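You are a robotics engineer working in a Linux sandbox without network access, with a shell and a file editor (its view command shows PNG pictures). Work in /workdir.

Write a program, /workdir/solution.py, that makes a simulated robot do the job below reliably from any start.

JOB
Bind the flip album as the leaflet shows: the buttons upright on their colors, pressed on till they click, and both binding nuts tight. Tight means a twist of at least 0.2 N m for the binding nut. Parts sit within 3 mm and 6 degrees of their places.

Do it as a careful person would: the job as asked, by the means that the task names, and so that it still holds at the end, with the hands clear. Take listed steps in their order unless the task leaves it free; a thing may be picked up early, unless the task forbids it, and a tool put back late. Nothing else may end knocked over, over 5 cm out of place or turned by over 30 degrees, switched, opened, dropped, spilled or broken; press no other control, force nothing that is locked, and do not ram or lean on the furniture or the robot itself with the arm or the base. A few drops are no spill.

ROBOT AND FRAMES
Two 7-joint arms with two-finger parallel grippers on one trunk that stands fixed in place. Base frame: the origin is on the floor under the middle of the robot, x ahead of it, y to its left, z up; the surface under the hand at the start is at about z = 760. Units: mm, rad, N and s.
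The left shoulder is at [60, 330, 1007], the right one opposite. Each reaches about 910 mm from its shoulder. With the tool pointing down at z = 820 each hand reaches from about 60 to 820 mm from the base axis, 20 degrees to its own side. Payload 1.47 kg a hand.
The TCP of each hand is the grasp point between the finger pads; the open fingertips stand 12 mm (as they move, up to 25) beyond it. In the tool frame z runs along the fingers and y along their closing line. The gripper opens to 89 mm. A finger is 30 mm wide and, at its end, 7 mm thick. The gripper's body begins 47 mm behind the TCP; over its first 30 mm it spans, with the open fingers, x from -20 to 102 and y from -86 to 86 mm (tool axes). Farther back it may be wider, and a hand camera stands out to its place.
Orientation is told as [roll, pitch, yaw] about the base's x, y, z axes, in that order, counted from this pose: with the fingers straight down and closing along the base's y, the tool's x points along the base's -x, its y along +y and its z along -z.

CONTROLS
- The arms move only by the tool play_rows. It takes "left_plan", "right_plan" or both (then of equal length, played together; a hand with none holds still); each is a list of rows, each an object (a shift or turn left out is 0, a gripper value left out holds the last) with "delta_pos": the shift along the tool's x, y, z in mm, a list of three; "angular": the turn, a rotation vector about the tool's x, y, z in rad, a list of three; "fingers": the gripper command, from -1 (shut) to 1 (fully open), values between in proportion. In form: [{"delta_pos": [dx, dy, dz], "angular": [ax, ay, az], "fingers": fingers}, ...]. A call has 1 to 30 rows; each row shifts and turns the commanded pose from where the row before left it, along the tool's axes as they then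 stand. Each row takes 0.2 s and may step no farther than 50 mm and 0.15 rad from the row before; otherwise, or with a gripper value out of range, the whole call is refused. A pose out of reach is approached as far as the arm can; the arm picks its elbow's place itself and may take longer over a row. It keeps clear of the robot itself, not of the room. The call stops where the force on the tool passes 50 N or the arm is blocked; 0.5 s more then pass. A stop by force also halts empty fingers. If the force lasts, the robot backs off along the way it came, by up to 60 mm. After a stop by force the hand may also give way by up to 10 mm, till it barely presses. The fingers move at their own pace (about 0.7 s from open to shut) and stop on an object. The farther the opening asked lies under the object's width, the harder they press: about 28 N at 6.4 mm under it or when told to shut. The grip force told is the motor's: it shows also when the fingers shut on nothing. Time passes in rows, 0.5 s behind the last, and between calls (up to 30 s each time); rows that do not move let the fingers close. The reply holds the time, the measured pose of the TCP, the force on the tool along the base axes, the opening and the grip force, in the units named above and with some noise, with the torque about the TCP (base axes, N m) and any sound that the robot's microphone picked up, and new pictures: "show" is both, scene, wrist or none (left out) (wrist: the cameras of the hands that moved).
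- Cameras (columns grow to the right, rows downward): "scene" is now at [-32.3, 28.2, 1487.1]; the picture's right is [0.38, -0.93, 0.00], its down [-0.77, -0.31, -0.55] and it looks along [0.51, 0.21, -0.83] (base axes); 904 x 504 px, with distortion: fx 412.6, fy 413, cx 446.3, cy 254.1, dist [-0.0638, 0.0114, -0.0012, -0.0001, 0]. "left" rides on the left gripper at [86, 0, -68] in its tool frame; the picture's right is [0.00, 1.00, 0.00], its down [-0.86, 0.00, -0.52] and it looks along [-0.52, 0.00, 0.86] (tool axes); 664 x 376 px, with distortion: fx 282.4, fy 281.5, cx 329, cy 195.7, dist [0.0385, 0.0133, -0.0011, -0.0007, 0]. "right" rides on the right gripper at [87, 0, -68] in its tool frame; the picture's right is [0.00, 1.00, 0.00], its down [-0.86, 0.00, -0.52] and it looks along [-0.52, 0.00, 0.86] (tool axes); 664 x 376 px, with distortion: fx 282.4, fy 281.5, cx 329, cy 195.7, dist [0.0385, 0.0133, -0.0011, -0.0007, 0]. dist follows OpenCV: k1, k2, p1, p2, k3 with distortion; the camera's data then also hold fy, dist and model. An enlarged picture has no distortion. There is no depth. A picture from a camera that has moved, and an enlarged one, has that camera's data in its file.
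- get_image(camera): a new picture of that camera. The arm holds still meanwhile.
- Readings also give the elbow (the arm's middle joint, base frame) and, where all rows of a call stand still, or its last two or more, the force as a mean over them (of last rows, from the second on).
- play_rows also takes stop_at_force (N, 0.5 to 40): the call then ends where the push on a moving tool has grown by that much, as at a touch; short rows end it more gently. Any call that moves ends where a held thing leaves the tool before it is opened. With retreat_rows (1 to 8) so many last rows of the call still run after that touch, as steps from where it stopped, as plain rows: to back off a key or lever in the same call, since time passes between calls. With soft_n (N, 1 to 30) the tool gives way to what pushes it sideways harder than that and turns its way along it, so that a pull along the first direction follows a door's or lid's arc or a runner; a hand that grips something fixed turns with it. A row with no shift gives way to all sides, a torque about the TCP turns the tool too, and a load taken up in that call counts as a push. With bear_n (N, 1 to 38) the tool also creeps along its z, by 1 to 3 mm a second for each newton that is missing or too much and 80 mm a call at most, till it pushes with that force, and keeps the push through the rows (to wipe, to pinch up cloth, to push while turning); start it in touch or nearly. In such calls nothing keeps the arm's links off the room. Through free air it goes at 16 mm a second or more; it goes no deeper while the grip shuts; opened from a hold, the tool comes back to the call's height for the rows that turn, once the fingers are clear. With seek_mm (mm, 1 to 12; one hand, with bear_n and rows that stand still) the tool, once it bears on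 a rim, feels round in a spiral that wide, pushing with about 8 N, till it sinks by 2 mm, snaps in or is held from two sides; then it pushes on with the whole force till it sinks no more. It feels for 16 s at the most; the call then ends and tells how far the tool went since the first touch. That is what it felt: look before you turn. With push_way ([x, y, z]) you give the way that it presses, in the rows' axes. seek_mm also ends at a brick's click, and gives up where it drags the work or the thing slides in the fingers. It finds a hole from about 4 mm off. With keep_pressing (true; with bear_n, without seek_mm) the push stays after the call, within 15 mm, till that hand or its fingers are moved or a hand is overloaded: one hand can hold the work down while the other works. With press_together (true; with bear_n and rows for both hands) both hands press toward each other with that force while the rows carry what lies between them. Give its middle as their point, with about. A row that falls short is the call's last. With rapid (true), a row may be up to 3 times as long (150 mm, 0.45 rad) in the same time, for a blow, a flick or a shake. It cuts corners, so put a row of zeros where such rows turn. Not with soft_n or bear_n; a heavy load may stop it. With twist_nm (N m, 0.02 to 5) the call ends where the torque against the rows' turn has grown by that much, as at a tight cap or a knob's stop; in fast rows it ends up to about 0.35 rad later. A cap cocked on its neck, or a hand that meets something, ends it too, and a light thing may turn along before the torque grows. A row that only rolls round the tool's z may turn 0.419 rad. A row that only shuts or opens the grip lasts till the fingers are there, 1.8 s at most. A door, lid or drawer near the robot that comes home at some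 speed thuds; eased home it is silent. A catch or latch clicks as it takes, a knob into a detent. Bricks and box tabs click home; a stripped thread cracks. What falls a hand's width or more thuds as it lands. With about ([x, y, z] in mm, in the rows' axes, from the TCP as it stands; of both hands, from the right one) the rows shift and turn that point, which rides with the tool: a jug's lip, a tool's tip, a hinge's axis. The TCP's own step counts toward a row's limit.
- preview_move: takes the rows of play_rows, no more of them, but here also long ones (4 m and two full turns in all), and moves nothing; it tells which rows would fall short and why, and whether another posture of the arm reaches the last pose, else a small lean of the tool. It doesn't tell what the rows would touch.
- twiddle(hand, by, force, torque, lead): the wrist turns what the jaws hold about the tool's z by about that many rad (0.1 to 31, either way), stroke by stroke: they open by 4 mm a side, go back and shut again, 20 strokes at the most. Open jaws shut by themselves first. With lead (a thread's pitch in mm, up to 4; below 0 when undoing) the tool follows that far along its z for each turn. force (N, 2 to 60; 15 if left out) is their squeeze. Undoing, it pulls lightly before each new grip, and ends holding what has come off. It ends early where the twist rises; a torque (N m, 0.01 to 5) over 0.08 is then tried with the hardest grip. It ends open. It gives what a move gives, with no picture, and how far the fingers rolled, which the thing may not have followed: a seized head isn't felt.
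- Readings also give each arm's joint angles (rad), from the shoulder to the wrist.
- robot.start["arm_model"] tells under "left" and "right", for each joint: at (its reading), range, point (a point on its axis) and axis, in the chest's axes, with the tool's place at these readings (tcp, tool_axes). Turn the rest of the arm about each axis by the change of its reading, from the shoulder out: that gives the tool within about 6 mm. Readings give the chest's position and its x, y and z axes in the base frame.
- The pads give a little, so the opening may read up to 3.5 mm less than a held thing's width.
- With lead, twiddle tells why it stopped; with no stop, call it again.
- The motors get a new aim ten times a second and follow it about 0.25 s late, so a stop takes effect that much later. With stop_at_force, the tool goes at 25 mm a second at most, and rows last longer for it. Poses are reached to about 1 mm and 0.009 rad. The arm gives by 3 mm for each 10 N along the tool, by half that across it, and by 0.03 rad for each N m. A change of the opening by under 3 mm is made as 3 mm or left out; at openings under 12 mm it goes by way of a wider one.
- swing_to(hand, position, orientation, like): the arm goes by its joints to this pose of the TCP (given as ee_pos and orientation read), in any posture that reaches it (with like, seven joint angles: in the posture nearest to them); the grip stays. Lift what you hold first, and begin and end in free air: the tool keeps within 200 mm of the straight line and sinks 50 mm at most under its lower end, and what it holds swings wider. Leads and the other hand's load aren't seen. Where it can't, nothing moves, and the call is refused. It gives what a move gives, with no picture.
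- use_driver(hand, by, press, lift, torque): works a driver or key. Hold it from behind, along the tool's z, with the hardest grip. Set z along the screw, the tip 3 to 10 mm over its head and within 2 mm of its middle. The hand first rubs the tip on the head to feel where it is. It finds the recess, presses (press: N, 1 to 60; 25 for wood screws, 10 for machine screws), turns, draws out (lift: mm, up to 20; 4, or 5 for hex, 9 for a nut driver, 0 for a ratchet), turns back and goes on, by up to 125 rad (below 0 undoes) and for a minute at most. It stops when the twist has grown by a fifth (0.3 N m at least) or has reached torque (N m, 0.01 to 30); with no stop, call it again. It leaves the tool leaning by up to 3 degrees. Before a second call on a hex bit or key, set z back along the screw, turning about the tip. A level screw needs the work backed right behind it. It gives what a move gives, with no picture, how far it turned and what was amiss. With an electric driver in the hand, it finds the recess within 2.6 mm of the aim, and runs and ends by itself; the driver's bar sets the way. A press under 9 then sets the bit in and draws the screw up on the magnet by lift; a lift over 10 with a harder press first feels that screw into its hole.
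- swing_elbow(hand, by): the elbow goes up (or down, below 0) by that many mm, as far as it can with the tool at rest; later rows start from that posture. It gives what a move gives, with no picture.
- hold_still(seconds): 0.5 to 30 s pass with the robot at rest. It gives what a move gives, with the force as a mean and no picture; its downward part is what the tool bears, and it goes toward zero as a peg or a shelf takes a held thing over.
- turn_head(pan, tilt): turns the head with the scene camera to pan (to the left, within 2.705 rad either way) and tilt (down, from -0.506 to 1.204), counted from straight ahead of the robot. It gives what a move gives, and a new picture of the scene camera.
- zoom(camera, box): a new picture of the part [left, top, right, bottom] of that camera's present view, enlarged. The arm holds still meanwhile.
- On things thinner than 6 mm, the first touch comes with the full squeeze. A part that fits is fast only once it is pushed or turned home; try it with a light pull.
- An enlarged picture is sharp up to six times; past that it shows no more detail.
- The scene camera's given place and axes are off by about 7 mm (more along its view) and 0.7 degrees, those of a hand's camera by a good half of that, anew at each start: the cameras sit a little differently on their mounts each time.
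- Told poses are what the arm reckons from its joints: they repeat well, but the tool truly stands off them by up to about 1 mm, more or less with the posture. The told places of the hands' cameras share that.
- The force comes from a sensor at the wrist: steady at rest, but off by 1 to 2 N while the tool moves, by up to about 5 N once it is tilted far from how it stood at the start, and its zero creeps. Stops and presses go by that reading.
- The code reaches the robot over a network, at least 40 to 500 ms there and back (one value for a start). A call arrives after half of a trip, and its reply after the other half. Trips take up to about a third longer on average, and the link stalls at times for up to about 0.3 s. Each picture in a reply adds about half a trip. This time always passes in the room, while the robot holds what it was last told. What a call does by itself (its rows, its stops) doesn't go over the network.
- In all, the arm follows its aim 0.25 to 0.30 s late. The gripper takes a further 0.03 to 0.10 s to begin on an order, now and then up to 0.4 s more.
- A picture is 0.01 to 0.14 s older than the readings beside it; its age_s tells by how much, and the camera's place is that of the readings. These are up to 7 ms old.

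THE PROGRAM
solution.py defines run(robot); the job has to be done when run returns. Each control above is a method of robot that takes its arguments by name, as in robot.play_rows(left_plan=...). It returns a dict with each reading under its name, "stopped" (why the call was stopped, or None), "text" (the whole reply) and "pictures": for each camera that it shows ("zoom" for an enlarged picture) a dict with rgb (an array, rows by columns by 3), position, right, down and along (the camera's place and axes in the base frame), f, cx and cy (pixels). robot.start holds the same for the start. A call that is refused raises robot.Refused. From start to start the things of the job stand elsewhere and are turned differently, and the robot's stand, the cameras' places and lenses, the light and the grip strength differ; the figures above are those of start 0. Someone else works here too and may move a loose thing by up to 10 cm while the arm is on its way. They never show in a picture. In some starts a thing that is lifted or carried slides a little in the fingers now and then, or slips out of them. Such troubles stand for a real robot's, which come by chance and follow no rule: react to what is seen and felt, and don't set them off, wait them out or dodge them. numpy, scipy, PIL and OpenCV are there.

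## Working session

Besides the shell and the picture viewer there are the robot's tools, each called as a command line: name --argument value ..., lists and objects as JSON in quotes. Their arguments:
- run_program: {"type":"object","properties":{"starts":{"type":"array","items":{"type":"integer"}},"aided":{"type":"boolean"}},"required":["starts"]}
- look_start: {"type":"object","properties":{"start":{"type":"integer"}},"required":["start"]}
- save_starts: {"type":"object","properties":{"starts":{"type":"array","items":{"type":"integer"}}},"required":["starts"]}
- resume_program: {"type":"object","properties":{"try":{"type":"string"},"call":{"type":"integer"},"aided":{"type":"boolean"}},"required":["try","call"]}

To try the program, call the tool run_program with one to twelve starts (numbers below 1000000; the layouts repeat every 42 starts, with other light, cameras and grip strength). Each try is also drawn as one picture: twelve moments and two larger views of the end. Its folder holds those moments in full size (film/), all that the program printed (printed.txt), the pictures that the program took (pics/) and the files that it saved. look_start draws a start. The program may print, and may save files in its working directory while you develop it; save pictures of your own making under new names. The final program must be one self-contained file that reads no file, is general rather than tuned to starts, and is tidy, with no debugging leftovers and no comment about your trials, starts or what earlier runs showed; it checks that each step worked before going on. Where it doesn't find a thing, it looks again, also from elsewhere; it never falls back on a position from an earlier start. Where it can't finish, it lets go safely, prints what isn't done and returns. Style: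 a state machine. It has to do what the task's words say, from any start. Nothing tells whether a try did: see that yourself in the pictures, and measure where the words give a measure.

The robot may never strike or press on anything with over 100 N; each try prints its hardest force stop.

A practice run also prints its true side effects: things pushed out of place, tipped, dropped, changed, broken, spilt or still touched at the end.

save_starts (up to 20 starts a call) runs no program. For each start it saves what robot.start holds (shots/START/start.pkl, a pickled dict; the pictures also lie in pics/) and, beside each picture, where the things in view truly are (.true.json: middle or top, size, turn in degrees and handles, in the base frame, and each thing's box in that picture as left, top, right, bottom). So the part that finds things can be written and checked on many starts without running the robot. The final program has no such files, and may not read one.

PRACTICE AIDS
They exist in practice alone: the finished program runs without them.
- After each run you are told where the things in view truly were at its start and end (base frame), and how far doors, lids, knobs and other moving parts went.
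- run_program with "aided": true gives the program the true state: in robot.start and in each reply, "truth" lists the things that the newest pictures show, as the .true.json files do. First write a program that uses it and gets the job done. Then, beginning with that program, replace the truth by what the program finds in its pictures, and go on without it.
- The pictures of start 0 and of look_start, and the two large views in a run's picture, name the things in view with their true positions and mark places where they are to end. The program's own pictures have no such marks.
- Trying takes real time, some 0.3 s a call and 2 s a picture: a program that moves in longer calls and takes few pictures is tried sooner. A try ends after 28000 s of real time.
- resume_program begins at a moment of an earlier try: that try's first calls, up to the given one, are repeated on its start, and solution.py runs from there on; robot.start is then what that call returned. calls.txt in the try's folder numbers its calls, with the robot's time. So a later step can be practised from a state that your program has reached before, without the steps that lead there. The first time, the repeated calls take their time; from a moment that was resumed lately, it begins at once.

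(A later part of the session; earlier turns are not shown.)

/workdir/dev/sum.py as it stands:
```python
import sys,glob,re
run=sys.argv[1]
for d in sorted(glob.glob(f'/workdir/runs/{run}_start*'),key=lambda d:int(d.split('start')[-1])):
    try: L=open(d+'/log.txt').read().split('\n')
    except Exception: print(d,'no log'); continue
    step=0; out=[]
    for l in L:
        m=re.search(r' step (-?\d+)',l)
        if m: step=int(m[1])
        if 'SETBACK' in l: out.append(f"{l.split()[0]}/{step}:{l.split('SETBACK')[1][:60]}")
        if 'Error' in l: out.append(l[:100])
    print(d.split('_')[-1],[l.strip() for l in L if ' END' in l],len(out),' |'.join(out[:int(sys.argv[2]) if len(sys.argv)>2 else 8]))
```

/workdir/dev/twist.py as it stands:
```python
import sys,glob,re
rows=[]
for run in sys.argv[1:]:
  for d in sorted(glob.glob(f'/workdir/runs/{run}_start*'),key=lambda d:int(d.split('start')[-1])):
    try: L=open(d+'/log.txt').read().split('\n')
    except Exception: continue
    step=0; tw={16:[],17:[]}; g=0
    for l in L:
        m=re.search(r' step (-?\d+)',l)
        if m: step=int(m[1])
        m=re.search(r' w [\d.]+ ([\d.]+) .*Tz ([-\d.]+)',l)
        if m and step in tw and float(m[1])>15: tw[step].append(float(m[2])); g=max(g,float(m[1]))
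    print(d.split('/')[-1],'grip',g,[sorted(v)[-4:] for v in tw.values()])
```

run_program --starts '[137,141,145,146,147,148,149,150,151,152,153,154]' --aided true

```text
start 137: the program ran to its end; ended at 1144 s after 531 calls; force stops 0; side effects: none; picture: runs/061_start137/film.png
truly, at the start (base frame, mm): spacer strip middle [337.0, -140.0, 778.0], turned -90.0 degrees; green album page middle [373.0, 345.0, 779.0], turned -90.0 degrees; spacer strip middle [381.0, -140.0, 778.0], turned -90.0 degrees; cream album page middle [477.0, 500.0, 779.0], turned -90.0 degrees; spacer strip middle [425.0, -140.0, 778.0], turned -90.0 degrees; purple album page middle [373.0, 15.0, 779.0], turned -90.0 degrees; spacer strip middle [469.0, -140.0, 778.0], turned -90.0 degrees; orange album page middle [373.0, 500.0, 779.0], turned -90.0 degrees; spacer strip middle [513.0, -140.0, 778.0], turned -90.0 degrees; album front cover middle [477.0, 345.0, 778.0], turned -90.0 degrees; washer middle [345.0, 210.0, 776.0], turned -90.0 degrees; washer middle [345.0, 150.0, 776.0], turned -90.0 degrees; pumpkin button middle [422.0, -242.0, 765.0], turned 179.0 degrees; ghost button middle [501.0, 198.0, 771.0], turned 64.0 degrees; cat button middle [304.0, 132.0, 769.0], turned -1.0 degrees; bat button middle [431.0, 4.0, 771.0], turned 59.0 degrees
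truly, at the end (base frame, mm): spacer strip middle [445.0, 181.0, 816.0], turned -90.0 degrees; green album page middle [425.0, 181.0, 791.0], turned -91.0 degrees; spacer strip middle [445.0, 180.0, 800.0], turned -90.0 degrees; cream album page middle [425.0, 180.0, 799.0], turned -90.0 degrees; spacer strip middle [446.0, 181.0, 784.0], turned -91.0 degrees; purple album page middle [425.0, 181.0, 807.0], turned -90.0 degrees; spacer strip middle [446.0, 180.0, 792.0], turned -90.0 degrees; orange album page middle [425.0, 180.0, 815.0], turned -90.0 degrees; spacer strip middle [445.0, 181.0, 808.0], turned -90.0 degrees; album front cover middle [425.0, 180.0, 822.0], turned -90.0 degrees; washer middle [445.0, 220.0, 823.0], turned 52.0 degrees; washer middle [445.0, 140.0, 823.0], turned -25.0 degrees; pumpkin button middle [412.0, 222.0, 827.0], turned -90.0 degrees; ghost button middle [412.0, 194.0, 827.0], turned -89.0 degrees; cat button middle [412.0, 166.0, 827.0], turned -91.0 degrees; bat button middle [412.0, 138.0, 827.0], turned -91.0 degrees
The album is bound.

start 141: the program ran to its end; ended at 1377 s after 612 calls; force stops 0; side effects: none; picture: runs/061_start141/film.png
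truly, at the start (base frame, mm): spacer strip middle [487.0, -140.0, 778.0], turned -90.0 degrees; green album page middle [523.0, 345.0, 779.0], turned -90.0 degrees; spacer strip middle [531.0, -140.0, 778.0], turned -90.0 degrees; cream album page middle [627.0, 500.0, 779.0], turned -90.0 degrees; spacer strip middle [575.0, -140.0, 778.0], turned -90.0 degrees; purple album page middle [523.0, 15.0, 779.0], turned -90.0 degrees; spacer strip middle [619.0, -140.0, 778.0], turned -90.0 degrees; orange album page middle [523.0, 500.0, 779.0], turned -90.0 degrees; spacer strip middle [663.0, -140.0, 778.0], turned -90.0 degrees; album front cover middle [627.0, 345.0, 778.0], turned -90.0 degrees; washer middle [495.0, 210.0, 776.0], turned -90.0 degrees; washer middle [495.0, 150.0, 776.0], turned -90.0 degrees; pumpkin button middle [701.0, 65.0, 768.0], turned -175.0 degrees; ghost button middle [648.0, 120.0, 771.0], turned -164.0 degrees; cat button middle [616.0, 32.0, 771.0], turned -159.0 degrees; bat button middle [461.0, 110.0, 771.0], turned -101.0 degrees
truly, at the end (base frame, mm): spacer strip middle [594.0, 179.0, 808.0], turned -91.0 degrees; green album page middle [575.0, 179.0, 791.0], turned -91.0 degrees; spacer strip middle [594.0, 179.0, 800.0], turned -91.0 degrees; cream album page middle [574.0, 180.0, 799.0], turned -91.0 degrees; spacer strip middle [595.0, 179.0, 784.0], turned -91.0 degrees; purple album page middle [574.0, 180.0, 807.0], turned -91.0 degrees; spacer strip middle [594.0, 179.0, 792.0], turned 89.0 degrees; orange album page middle [574.0, 179.0, 815.0], turned -91.0 degrees; spacer strip middle [595.0, 179.0, 816.0], turned 89.0 degrees; album front cover middle [575.0, 180.0, 822.0], turned -90.0 degrees; washer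 middle [595.0, 219.0, 823.0], turned 49.0 degrees; washer middle [595.0, 139.0, 823.0], turned 52.0 degrees; pumpkin button middle [562.0, 222.0, 827.0], turned -90.0 degrees; ghost button middle [562.0, 194.0, 827.0], turned -90.0 degrees; cat button middle [562.0, 166.0, 827.0], turned -90.0 degrees; bat button middle [561.0, 138.0, 827.0], turned -90.0 degrees
The album is bound.

start 145: the program ran to its end; ended at 1156 s after 550 calls; force stops 0; side effects: none; picture: runs/061_start145/film.png
truly, at the start (base frame, mm): spacer strip middle [437.0, -140.0, 778.0], turned -90.0 degrees; green album page middle [473.0, 345.0, 779.0], turned -90.0 degrees; spacer strip middle [481.0, -140.0, 778.0], turned -90.0 degrees; cream album page middle [577.0, 500.0, 779.0], turned -90.0 degrees; spacer strip middle [525.0, -140.0, 778.0], turned -90.0 degrees; purple album page middle [473.0, 15.0, 779.0], turned -90.0 degrees; spacer strip middle [569.0, -140.0, 778.0], turned -90.0 degrees; orange album page middle [473.0, 500.0, 779.0], turned -90.0 degrees; spacer strip middle [613.0, -140.0, 778.0], turned -90.0 degrees; album front cover middle [577.0, 345.0, 778.0], turned -90.0 degrees; washer middle [445.0, 210.0, 776.0], turned -90.0 degrees; washer middle [445.0, 150.0, 776.0], turned -90.0 degrees; pumpkin button middle [541.0, 81.0, 771.0], turned -142.0 degrees; ghost button middle [594.0, 186.0, 771.0], turned -127.0 degrees; cat button middle [658.0, -14.0, 765.0], turned -39.0 degrees; bat button middle [645.0, 45.0, 769.0], turned 14.0 degrees
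truly, at the end (base frame, mm): spacer strip middle [545.0, 180.0, 816.0], turned -90.0 degrees; green album page middle [525.0, 180.0, 791.0], turned -90.0 degrees; spacer strip middle [545.0, 180.0, 800.0], turned -90.0 degrees; cream album page middle [525.0, 180.0, 799.0], turned -90.0 degrees; spacer strip middle [545.0, 180.0, 784.0], turned -90.0 degrees; purple album page middle [525.0, 180.0, 807.0], turned -90.0 degrees; spacer strip middle [545.0, 180.0, 792.0], turned -90.0 degrees; orange album page middle [525.0, 180.0, 815.0], turned -90.0 degrees; spacer strip middle [545.0, 180.0, 808.0], turned -90.0 degrees; album front cover middle [525.0, 181.0, 822.0], turned -90.0 degrees; washer middle [545.0, 220.0, 823.0], turned -37.0 degrees; washer middle [545.0, 140.0, 823.0], turned -100.0 degrees; pumpkin button middle [512.0, 223.0, 827.0], turned -90.0 degrees; ghost button middle [512.0, 195.0, 827.0], turned -91.0 degrees; cat button middle [512.0, 167.0, 827.0], turned -90.0 degrees; bat button middle [512.0, 139.0, 826.0], turned -90.0 degrees
The album is bound.

start 146: the program ran to its end; ended at 1298 s after 553 calls; force stops 0; side effects: none; picture: runs/061_start146/film.png
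truly, at the start (base frame, mm): spacer strip middle [487.0, -290.0, 778.0], turned -90.0 degrees; green album page middle [523.0, 195.0, 779.0], turned -90.0 degrees; spacer strip middle [531.0, -290.0, 778.0], turned -90.0 degrees; cream album page middle [627.0, 350.0, 779.0], turned -90.0 degrees; spacer strip middle [575.0, -290.0, 778.0], turned -90.0 degrees; purple album page middle [523.0, -135.0, 779.0], turned -90.0 degrees; spacer strip middle [619.0, -290.0, 778.0], turned -90.0 degrees; orange album page middle [523.0, 350.0, 779.0], turned -90.0 degrees; spacer strip middle [663.0, -290.0, 778.0], turned -90.0 degrees; album front cover middle [627.0, 195.0, 778.0], turned -90.0 degrees; washer middle [495.0, 60.0, 776.0], turned -90.0 degrees; washer middle [495.0, 0.0, 776.0], turned -90.0 degrees; pumpkin button middle [601.0, -101.0, 771.0], turned -26.0 degrees; ghost button middle [706.0, -294.0, 765.0], turned -154.0 degrees; cat button middle [598.0, -155.0, 771.0], turned 144.0 degrees; bat button middle [693.0, 23.0, 770.0], turned 98.0 degrees
truly, at the end (base frame, mm): spacer strip middle [595.0, 31.0, 816.0], turned -91.0 degrees; green album page middle [575.0, 30.0, 791.0], turned -91.0 degrees; spacer strip middle [595.0, 31.0, 800.0], turned -91.0 degrees; cream album page middle [575.0, 30.0, 799.0], turned -91.0 degrees; spacer strip middle [595.0, 30.0, 784.0], turned -91.0 degrees; purple album page middle [575.0, 31.0, 807.0], turned -91.0 degrees; spacer strip middle [595.0, 31.0, 792.0], turned -91.0 degrees; orange album page middle [575.0, 31.0, 815.0], turned -91.0 degrees; spacer strip middle [595.0, 31.0, 808.0], turned -91.0 degrees; album front cover middle [575.0, 31.0, 822.0], turned -91.0 degrees; washer middle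 [595.0, 70.0, 823.0], turned -39.0 degrees; washer middle [595.0, -9.0, 823.0], turned -41.0 degrees; pumpkin button middle [562.0, 73.0, 827.0], turned -91.0 degrees; ghost button middle [562.0, 45.0, 827.0], turned -91.0 degrees; cat button middle [562.0, 17.0, 827.0], turned -91.0 degrees; bat button middle [561.0, -11.0, 827.0], turned -91.0 degrees
The album is bound.

start 147: the program ran to its end; ended at 1592 s after 623 calls; force stops 0; side effects: none; picture: runs/061_start147/film.png
truly, at the start (base frame, mm): spacer strip middle [437.0, -240.0, 778.0], turned -90.0 degrees; green album page middle [473.0, 245.0, 779.0], turned -90.0 degrees; spacer strip middle [481.0, -240.0, 778.0], turned -90.0 degrees; cream album page middle [577.0, 400.0, 779.0], turned -90.0 degrees; spacer strip middle [525.0, -240.0, 778.0], turned -90.0 degrees; purple album page middle [473.0, -85.0, 779.0], turned -90.0 degrees; spacer strip middle [569.0, -240.0, 778.0], turned -90.0 degrees; orange album page middle [473.0, 400.0, 779.0], turned -90.0 degrees; spacer strip middle [613.0, -240.0, 778.0], turned -90.0 degrees; album front cover middle [577.0, 245.0, 778.0], turned -90.0 degrees; washer middle [445.0, 110.0, 776.0], turned -90.0 degrees; washer middle [445.0, 50.0, 776.0], turned -90.0 degrees; pumpkin button middle [644.0, 264.0, 769.0], turned -19.0 degrees; ghost button middle [644.0, 161.0, 769.0], turned -141.0 degrees; cat button middle [550.0, -27.0, 771.0], turned -110.0 degrees; bat button middle [653.0, 22.0, 765.0], turned 30.0 degrees
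truly, at the end (base frame, mm): spacer strip middle [545.0, 79.0, 816.0], turned -90.0 degrees; green album page middle [524.0, 79.0, 791.0], turned -90.0 degrees; spacer strip middle [545.0, 79.0, 800.0], turned -90.0 degrees; cream album page middle [525.0, 79.0, 799.0], turned -90.0 degrees; spacer strip middle [545.0, 79.0, 784.0], turned -91.0 degrees; purple album page middle [525.0, 79.0, 807.0], turned -90.0 degrees; spacer strip middle [545.0, 79.0, 792.0], turned -90.0 degrees; orange album page middle [525.0, 79.0, 815.0], turned -90.0 degrees; spacer strip middle [544.0, 79.0, 808.0], turned -90.0 degrees; album front cover middle [525.0, 79.0, 822.0], turned -90.0 degrees; washer middle [545.0, 119.0, 823.0], turned -45.0 degrees; washer middle [544.0, 39.0, 823.0], turned 50.0 degrees; pumpkin button middle [512.0, 121.0, 827.0], turned -91.0 degrees; ghost button middle [512.0, 93.0, 827.0], turned -91.0 degrees; cat button middle [512.0, 65.0, 827.0], turned -91.0 degrees; bat button middle [512.0, 37.0, 827.0], turned -91.0 degrees
The album is bound.

start 148: the program ran to its end; ended at 1503 s after 611 calls; force stops 0; side effects: none; picture: runs/061_start148/film.png
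truly, at the start (base frame, mm): spacer strip middle [387.0, -140.0, 778.0], turned -90.0 degrees; green album page middle [423.0, 345.0, 779.0], turned -90.0 degrees; spacer strip middle [431.0, -140.0, 778.0], turned -90.0 degrees; cream album page middle [527.0, 500.0, 779.0], turned -90.0 degrees; spacer strip middle [475.0, -140.0, 778.0], turned -90.0 degrees; purple album page middle [423.0, 15.0, 779.0], turned -90.0 degrees; spacer strip middle [519.0, -140.0, 778.0], turned -90.0 degrees; orange album page middle [423.0, 500.0, 779.0], turned -90.0 degrees; spacer strip middle [563.0, -140.0, 778.0], turned -90.0 degrees; album front cover middle [527.0, 345.0, 778.0], turned -90.0 degrees; washer middle [395.0, 210.0, 776.0], turned -90.0 degrees; washer middle [395.0, 150.0, 776.0], turned -90.0 degrees; pumpkin button middle [352.0, 58.0, 768.0], turned -62.0 degrees; ghost button middle [402.0, 248.0, 771.0], turned -57.0 degrees; cat button middle [427.0, -236.0, 768.0], turned 77.0 degrees; bat button middle [598.0, 396.0, 768.0], turned 37.0 degrees
truly, at the end (base frame, mm): spacer strip middle [495.0, 180.0, 816.0], turned -91.0 degrees; green album page middle [475.0, 181.0, 791.0], turned -91.0 degrees; spacer strip middle [495.0, 180.0, 800.0], turned -91.0 degrees; cream album page middle [475.0, 181.0, 799.0], turned -91.0 degrees; spacer strip middle [495.0, 179.0, 784.0], turned -91.0 degrees; purple album page middle [475.0, 181.0, 807.0], turned -91.0 degrees; spacer strip middle [495.0, 180.0, 792.0], turned -91.0 degrees; orange album page middle [475.0, 181.0, 815.0], turned -91.0 degrees; spacer strip middle [495.0, 180.0, 808.0], turned -91.0 degrees; album front cover middle [475.0, 181.0, 822.0], turned -91.0 degrees; washer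 middle [495.0, 220.0, 823.0], turned -39.0 degrees; washer middle [495.0, 140.0, 823.0], turned 49.0 degrees; pumpkin button middle [463.0, 223.0, 827.0], turned -91.0 degrees; ghost button middle [462.0, 195.0, 827.0], turned -91.0 degrees; cat button middle [462.0, 167.0, 827.0], turned -92.0 degrees; bat button middle [461.0, 139.0, 827.0], turned -91.0 degrees
The album is bound.

start 149: the program ran to its end; ended at 1206 s after 570 calls; force stops 0; side effects: none; picture: runs/061_start149/film.png
truly, at the start (base frame, mm): spacer strip middle [437.0, -140.0, 778.0], turned -90.0 degrees; green album page middle [473.0, 345.0, 779.0], turned -90.0 degrees; spacer strip middle [481.0, -140.0, 778.0], turned -90.0 degrees; cream album page middle [577.0, 500.0, 779.0], turned -90.0 degrees; spacer strip middle [525.0, -140.0, 778.0], turned -90.0 degrees; purple album page middle [473.0, 15.0, 779.0], turned -90.0 degrees; spacer strip middle [569.0, -140.0, 778.0], turned -90.0 degrees; orange album page middle [473.0, 500.0, 779.0], turned -90.0 degrees; spacer strip middle [613.0, -140.0, 778.0], turned -90.0 degrees; album front cover middle [577.0, 345.0, 778.0], turned -90.0 degrees; washer middle [445.0, 210.0, 776.0], turned -90.0 degrees; washer middle [445.0, 150.0, 776.0], turned -90.0 degrees; pumpkin button middle [485.0, 158.0, 771.0], turned -177.0 degrees; ghost button middle [492.0, -241.0, 765.0], turned -157.0 degrees; cat button middle [645.0, 63.0, 769.0], turned 94.0 degrees; bat button middle [591.0, -31.0, 771.0], turned -120.0 degrees
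truly, at the end (base frame, mm): spacer strip middle [545.0, 179.0, 816.0], turned -90.0 degrees; green album page middle [525.0, 179.0, 791.0], turned -91.0 degrees; spacer strip middle [545.0, 179.0, 800.0], turned -91.0 degrees; cream album page middle [525.0, 180.0, 799.0], turned -91.0 degrees; spacer strip middle [545.0, 179.0, 784.0], turned -91.0 degrees; purple album page middle [525.0, 179.0, 807.0], turned -91.0 degrees; spacer strip middle [545.0, 179.0, 792.0], turned -91.0 degrees; orange album page middle [525.0, 179.0, 815.0], turned -90.0 degrees; spacer strip middle [545.0, 179.0, 808.0], turned -90.0 degrees; album front cover middle [525.0, 179.0, 822.0], turned -90.0 degrees; washer middle [546.0, 219.0, 823.0], turned 51.0 degrees; washer middle [545.0, 139.0, 823.0], turned 52.0 degrees; pumpkin button middle [512.0, 221.0, 827.0], turned -90.0 degrees; ghost button middle [512.0, 193.0, 827.0], turned -89.0 degrees; cat button middle [512.0, 165.0, 827.0], turned -90.0 degrees; bat button middle [512.0, 137.0, 827.0], turned -91.0 degrees
The album is bound.

start 150: the program ran to its end; ended at 1402 s after 628 calls; force stops 0; side effects: none; picture: runs/061_start150/film.png
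truly, at the start (base frame, mm): spacer strip middle [537.0, -240.0, 778.0], turned -90.0 degrees; green album page middle [573.0, 245.0, 779.0], turned -90.0 degrees; spacer strip middle [581.0, -240.0, 778.0], turned -90.0 degrees; cream album page middle [677.0, 400.0, 779.0], turned -90.0 degrees; spacer strip middle [625.0, -240.0, 778.0], turned -90.0 degrees; purple album page middle [573.0, -85.0, 779.0], turned -90.0 degrees; spacer strip middle [669.0, -240.0, 778.0], turned -90.0 degrees; orange album page middle [573.0, 400.0, 779.0], turned -90.0 degrees; spacer strip middle [713.0, -240.0, 778.0], turned -90.0 degrees; album front cover middle [677.0, 245.0, 778.0], turned -90.0 degrees; washer middle [545.0, 110.0, 776.0], turned -90.0 degrees; washer middle [545.0, 50.0, 776.0], turned -90.0 degrees; pumpkin button middle [512.0, -83.0, 771.0], turned 177.0 degrees; ghost button middle [759.0, -152.0, 765.0], turned 102.0 degrees; cat button middle [710.0, 40.0, 771.0], turned 162.0 degrees; bat button middle [734.0, -39.0, 771.0], turned 164.0 degrees
truly, at the end (base frame, mm): spacer strip middle [644.0, 80.0, 816.0], turned 90.0 degrees; green album page middle [624.0, 81.0, 791.0], turned -91.0 degrees; spacer strip middle [645.0, 80.0, 800.0], turned -91.0 degrees; cream album page middle [625.0, 81.0, 799.0], turned -91.0 degrees; spacer strip middle [645.0, 80.0, 784.0], turned 89.0 degrees; purple album page middle [624.0, 81.0, 807.0], turned -90.0 degrees; spacer strip middle [644.0, 80.0, 792.0], turned 89.0 degrees; orange album page middle [624.0, 81.0, 815.0], turned -90.0 degrees; spacer strip middle [644.0, 81.0, 808.0], turned 90.0 degrees; album front cover middle [625.0, 81.0, 822.0], turned -90.0 degrees; washer middle [645.0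, 121.0, 823.0], turned 51.0 degrees; washer middle [644.0, 41.0, 823.0], turned 51.0 degrees; pumpkin button middle [612.0, 124.0, 827.0], turned -90.0 degrees; ghost button middle [612.0, 96.0, 827.0], turned -90.0 degrees; cat button middle [612.0, 68.0, 827.0], turned -89.0 degrees; bat button middle [612.0, 40.0, 827.0], turned -90.0 degrees
The album is bound.

start 151: the program ran to its end; ended at 1309 s after 559 calls; force stops 0; side effects: none; picture: runs/061_start151/film.png
truly, at the start (base frame, mm): spacer strip middle [487.0, -90.0, 778.0], turned -90.0 degrees; green album page middle [523.0, 395.0, 779.0], turned -90.0 degrees; spacer strip middle [531.0, -90.0, 778.0], turned -90.0 degrees; cream album page middle [627.0, 550.0, 779.0], turned -90.0 degrees; spacer strip middle [575.0, -90.0, 778.0], turned -90.0 degrees; purple album page middle [523.0, 65.0, 779.0], turned -90.0 degrees; spacer strip middle [619.0, -90.0, 778.0], turned -90.0 degrees; orange album page middle [523.0, 550.0, 779.0], turned -90.0 degrees; spacer strip middle [663.0, -90.0, 778.0], turned -90.0 degrees; album front cover middle [627.0, 395.0, 778.0], turned -90.0 degrees; washer middle [495.0, 260.0, 776.0], turned -90.0 degrees; washer middle [495.0, 200.0, 776.0], turned -90.0 degrees; pumpkin button middle [604.0, 33.0, 771.0], turned -154.0 degrees; ghost button middle [465.0, 39.0, 771.0], turned -159.0 degrees; cat button middle [701.0, 264.0, 768.0], turned 134.0 degrees; bat button middle [479.0, 160.0, 771.0], turned -30.0 degrees
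truly, at the end (base frame, mm): spacer strip middle [595.0, 230.0, 808.0], turned -91.0 degrees; green album page middle [575.0, 231.0, 791.0], turned -90.0 degrees; spacer strip middle [595.0, 230.0, 800.0], turned -90.0 degrees; cream album page middle [575.0, 230.0, 799.0], turned -90.0 degrees; spacer strip middle [596.0, 230.0, 784.0], turned -90.0 degrees; purple album page middle [575.0, 231.0, 807.0], turned -91.0 degrees; spacer strip middle [595.0, 231.0, 792.0], turned -90.0 degrees; orange album page middle [575.0, 231.0, 815.0], turned -91.0 degrees; spacer strip middle [595.0, 230.0, 816.0], turned 89.0 degrees; album front cover middle [576.0, 231.0, 822.0], turned -90.0 degrees; washer middle [596.0, 271.0, 823.0], turned 53.0 degrees; washer middle [595.0, 190.0, 823.0], turned 1.0 degrees; pumpkin button middle [563.0, 273.0, 827.0], turned -90.0 degrees; ghost button middle [563.0, 245.0, 827.0], turned -90.0 degrees; cat button middle [563.0, 217.0, 827.0], turned -90.0 degrees; bat button middle [562.0, 189.0, 827.0], turned -91.0 degrees
The album is bound.

start 152: the program ran to its end; ended at 1384 s after 585 calls; force stops 0; side effects: none; picture: runs/061_start152/film.png
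truly, at the start (base frame, mm): spacer strip middle [487.0, -190.0, 778.0], turned -90.0 degrees; green album page middle [523.0, 295.0, 779.0], turned -90.0 degrees; spacer strip middle [531.0, -190.0, 778.0], turned -90.0 degrees; cream album page middle [627.0, 450.0, 779.0], turned -90.0 degrees; spacer strip middle [575.0, -190.0, 778.0], turned -90.0 degrees; purple album page middle [523.0, -35.0, 779.0], turned -90.0 degrees; spacer strip middle [619.0, -190.0, 778.0], turned -90.0 degrees; orange album page middle [523.0, 450.0, 779.0], turned -90.0 degrees; spacer strip middle [663.0, -190.0, 778.0], turned -90.0 degrees; album front cover middle [627.0, 295.0, 778.0], turned -90.0 degrees; washer middle [495.0, 160.0, 776.0], turned -90.0 degrees; washer middle [495.0, 100.0, 776.0], turned -90.0 degrees; pumpkin button middle [456.0, 200.0, 770.0], turned -113.0 degrees; ghost button middle [683.0, -62.0, 771.0], turned -164.0 degrees; cat button middle [453.0, -236.0, 768.0], turned -116.0 degrees; bat button middle [454.0, 104.0, 769.0], turned 110.0 degrees
truly, at the end (base frame, mm): spacer strip middle [595.0, 130.0, 816.0], turned -91.0 degrees; green album page middle [576.0, 130.0, 791.0], turned -91.0 degrees; spacer strip middle [595.0, 130.0, 800.0], turned -91.0 degrees; cream album page middle [575.0, 130.0, 799.0], turned -91.0 degrees; spacer strip middle [596.0, 130.0, 784.0], turned 89.0 degrees; purple album page middle [575.0, 130.0, 807.0], turned -91.0 degrees; spacer strip middle [595.0, 129.0, 792.0], turned 89.0 degrees; orange album page middle [575.0, 130.0, 815.0], turned -91.0 degrees; spacer strip middle [595.0, 129.0, 808.0], turned 89.0 degrees; album front cover middle [576.0, 130.0, 822.0], turned -91.0 degrees;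 washer middle [596.0, 169.0, 823.0], turned 52.0 degrees; washer middle [596.0, 90.0, 823.0], turned 53.0 degrees; pumpkin button middle [563.0, 172.0, 827.0], turned -91.0 degrees; ghost button middle [563.0, 144.0, 827.0], turned -91.0 degrees; cat button middle [562.0, 116.0, 827.0], turned -92.0 degrees; bat button middle [562.0, 88.0, 826.0], turned -91.0 degrees
The album is bound.

start 153: the program ran to its end; ended at 1258 s after 542 calls; force stops 0; side effects: none; picture: runs/061_start153/film.png
truly, at the start (base frame, mm): spacer strip middle [487.0, -90.0, 778.0], turned -90.0 degrees; green album page middle [523.0, 395.0, 779.0], turned -90.0 degrees; spacer strip middle [531.0, -90.0, 778.0], turned -90.0 degrees; cream album page middle [627.0, 550.0, 779.0], turned -90.0 degrees; spacer strip middle [575.0, -90.0, 778.0], turned -90.0 degrees; purple album page middle [523.0, 65.0, 779.0], turned -90.0 degrees; spacer strip middle [619.0, -90.0, 778.0], turned -90.0 degrees; orange album page middle [523.0, 550.0, 779.0], turned -90.0 degrees; spacer strip middle [663.0, -90.0, 778.0], turned -90.0 degrees; album front cover middle [627.0, 395.0, 778.0], turned -90.0 degrees; washer middle [495.0, 260.0, 776.0], turned -90.0 degrees; washer middle [495.0, 200.0, 776.0], turned -90.0 degrees; pumpkin button middle [453.0, 140.0, 769.0], turned -58.0 degrees; ghost button middle [707.0, 102.0, 765.0], turned -57.0 degrees; cat button middle [637.0, 294.0, 771.0], turned 101.0 degrees; bat button middle [530.0, 203.0, 771.0], turned 161.0 degrees
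truly, at the end (base frame, mm): spacer strip middle [595.0, 230.0, 808.0], turned -90.0 degrees; green album page middle [575.0, 230.0, 791.0], turned -91.0 degrees; spacer strip middle [596.0, 230.0, 800.0], turned -90.0 degrees; cream album page middle [575.0, 230.0, 799.0], turned -91.0 degrees; spacer strip middle [596.0, 230.0, 784.0], turned -91.0 degrees; purple album page middle [575.0, 230.0, 807.0], turned -90.0 degrees; spacer strip middle [596.0, 230.0, 792.0], turned -91.0 degrees; orange album page middle [575.0, 230.0, 815.0], turned -90.0 degrees; spacer strip middle [595.0, 230.0, 816.0], turned -90.0 degrees; album front cover middle [576.0, 230.0, 822.0], turned -90.0 degrees; washer middle [596.0, 270.0, 823.0], turned 1.0 degrees; washer middle [595.0, 190.0, 823.0], turned 50.0 degrees; pumpkin button middle [563.0, 272.0, 827.0], turned -91.0 degrees; ghost button middle [563.0, 244.0, 827.0], turned -91.0 degrees; cat button middle [563.0, 216.0, 827.0], turned -91.0 degrees; bat button middle [563.0, 188.0, 827.0], turned -92.0 degrees
The album is bound.

start 154: the program ran to its end; ended at 1406 s after 618 calls; force stops 0; side effects: none; picture: runs/061_start154/film.png
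truly, at the start (base frame, mm): spacer strip middle [487.0, -140.0, 778.0], turned -90.0 degrees; green album page middle [523.0, 345.0, 779.0], turned -90.0 degrees; spacer strip middle [531.0, -140.0, 778.0], turned -90.0 degrees; cream album page middle [627.0, 500.0, 779.0], turned -90.0 degrees; spacer strip middle [575.0, -140.0, 778.0], turned -90.0 degrees; purple album page middle [523.0, 15.0, 779.0], turned -90.0 degrees; spacer strip middle [619.0, -140.0, 778.0], turned -90.0 degrees; orange album page middle [523.0, 500.0, 779.0], turned -90.0 degrees; spacer strip middle [663.0, -140.0, 778.0], turned -90.0 degrees; album front cover middle [627.0, 345.0, 778.0], turned -90.0 degrees; washer middle [495.0, 210.0, 776.0], turned -90.0 degrees; washer middle [495.0, 150.0, 776.0], turned -90.0 degrees; pumpkin button middle [457.0, -7.0, 770.0], turned 29.0 degrees; ghost button middle [673.0, 30.0, 771.0], turned -22.0 degrees; cat button middle [471.0, -231.0, 769.0], turned -117.0 degrees; bat button middle [698.0, 118.0, 768.0], turned 145.0 degrees
truly, at the end (base frame, mm): spacer strip middle [596.0, 180.0, 808.0], turned -91.0 degrees; green album page middle [576.0, 180.0, 791.0], turned -91.0 degrees; spacer strip middle [596.0, 180.0, 800.0], turned -91.0 degrees; cream album page middle [576.0, 180.0, 799.0], turned -91.0 degrees; spacer strip middle [596.0, 180.0, 784.0], turned -91.0 degrees; purple album page middle [576.0, 180.0, 807.0], turned -91.0 degrees; spacer strip middle [596.0, 180.0, 792.0], turned 89.0 degrees; orange album page middle [576.0, 180.0, 815.0], turned -91.0 degrees; spacer strip middle [596.0, 180.0, 816.0], turned -91.0 degrees; album front cover middle [576.0, 180.0, 822.0], turned -91.0 degrees; washer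 middle [596.0, 220.0, 823.0], turned 11.0 degrees; washer middle [596.0, 141.0, 823.0], turned -76.0 degrees; pumpkin button middle [564.0, 223.0, 827.0], turned -91.0 degrees; ghost button middle [563.0, 195.0, 827.0], turned -91.0 degrees; cat button middle [563.0, 167.0, 827.0], turned -91.0 degrees; bat button middle [563.0, 139.0, 827.0], turned -91.0 degrees
The album is bound.
```

```bash
cd /workdir; python dev/sum.py 061 8; python dev/twist.py 061 | tail -30
```

```text
start137 ['1143.5 END 18'] 0 
start141 ['1377.2 END 18'] 3 1051.3/17: the nut slipped out of the fingers |1141.4/17: the fingers did not get hold of the nut |1150.6/17: the nut is not where it was seen
start145 ['1155.6 END 18'] 2 730.3/16: the fingers did not get hold of the nut |738.9/16: the nut is not where it was seen
start146 ['1297.7 END 18'] 1 397.5/7: the orange page slipped out of the fingers
start147 ['1591.9 END 18'] 0 
start148 ['1503.3 END 18'] 6 378.5/7: the orange page slipped out of the fingers |590.5/11: the ghost button slipped out of the fingers |719.7/12: the cat button slipped out of the fingers |1010.0/16: the nut slipped out of the fingers |1266.4/17: the fingers did not get hold of the nut |1276.4/17: the nut is not where it was seen
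start149 ['1206.1 END 18'] 0 
start150 ['1402.3 END 18'] 2 178.2/2: the spacer did not go on |815.1/13: the bat button slipped out of the fingers
start151 ['1308.6 END 18'] 2 554.1/10: the fingers did not get hold of the pumpkin button |563.8/10: the pumpkin button is not where it was seen
start152 ['1383.6 END 18'] 1 1129.4/17: the nut slipped out of the fingers
start153 ['1257.8 END 18'] 0 
start154 ['1406.0 END 18'] 2 582.3/11: the fingers did not get hold of the ghost button |602.1/11: the ghost button is not where it was seen
061_start137 grip 28.4 [[0.25, 0.25, 0.26, 0.26], [0.22, 0.26, 0.27, 0.33]]
061_start141 grip 23.7 [[0.21, 0.21, 0.22, 0.24], [0.18, 0.2, 0.21, 0.25]]
061_start145 grip 28.4 [[0.26, 0.29, 0.29, 0.32], [0.22, 0.23, 0.26, 0.32]]
061_start146 grip 27.6 [[0.25, 0.26, 0.28, 0.4], [0.24, 0.25, 0.28, 0.34]]
061_start147 grip 28.5 [[0.2, 0.21, 0.23, 0.27], [0.23, 0.24, 0.27, 0.35]]
061_start148 grip 28.5 [[0.25, 0.27, 0.28, 0.28], [0.21, 0.22, 0.22, 0.28]]
061_start149 grip 27.7 [[0.26, 0.26, 0.27, 0.27], [0.24, 0.27, 0.28, 0.29]]
061_start150 grip 28.6 [[0.21, 0.22, 0.24, 0.24], [0.25, 0.25, 0.26, 0.32]]
061_start151 grip 28.5 [[0.25, 0.26, 0.27, 0.34], [0.24, 0.24, 0.26, 0.3]]
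061_start152 grip 28.4 [[0.22, 0.23, 0.23, 0.35], [0.2, 0.25, 0.26, 0.29]]
061_start153 grip 28.8 [[0.24, 0.25, 0.28, 0.32], [0.27, 0.27, 0.29, 0.33]]
061_start154 grip 28.4 [[0.25, 0.25, 0.28, 0.33], [0.25, 0.29, 0.29, 0.37]]
```

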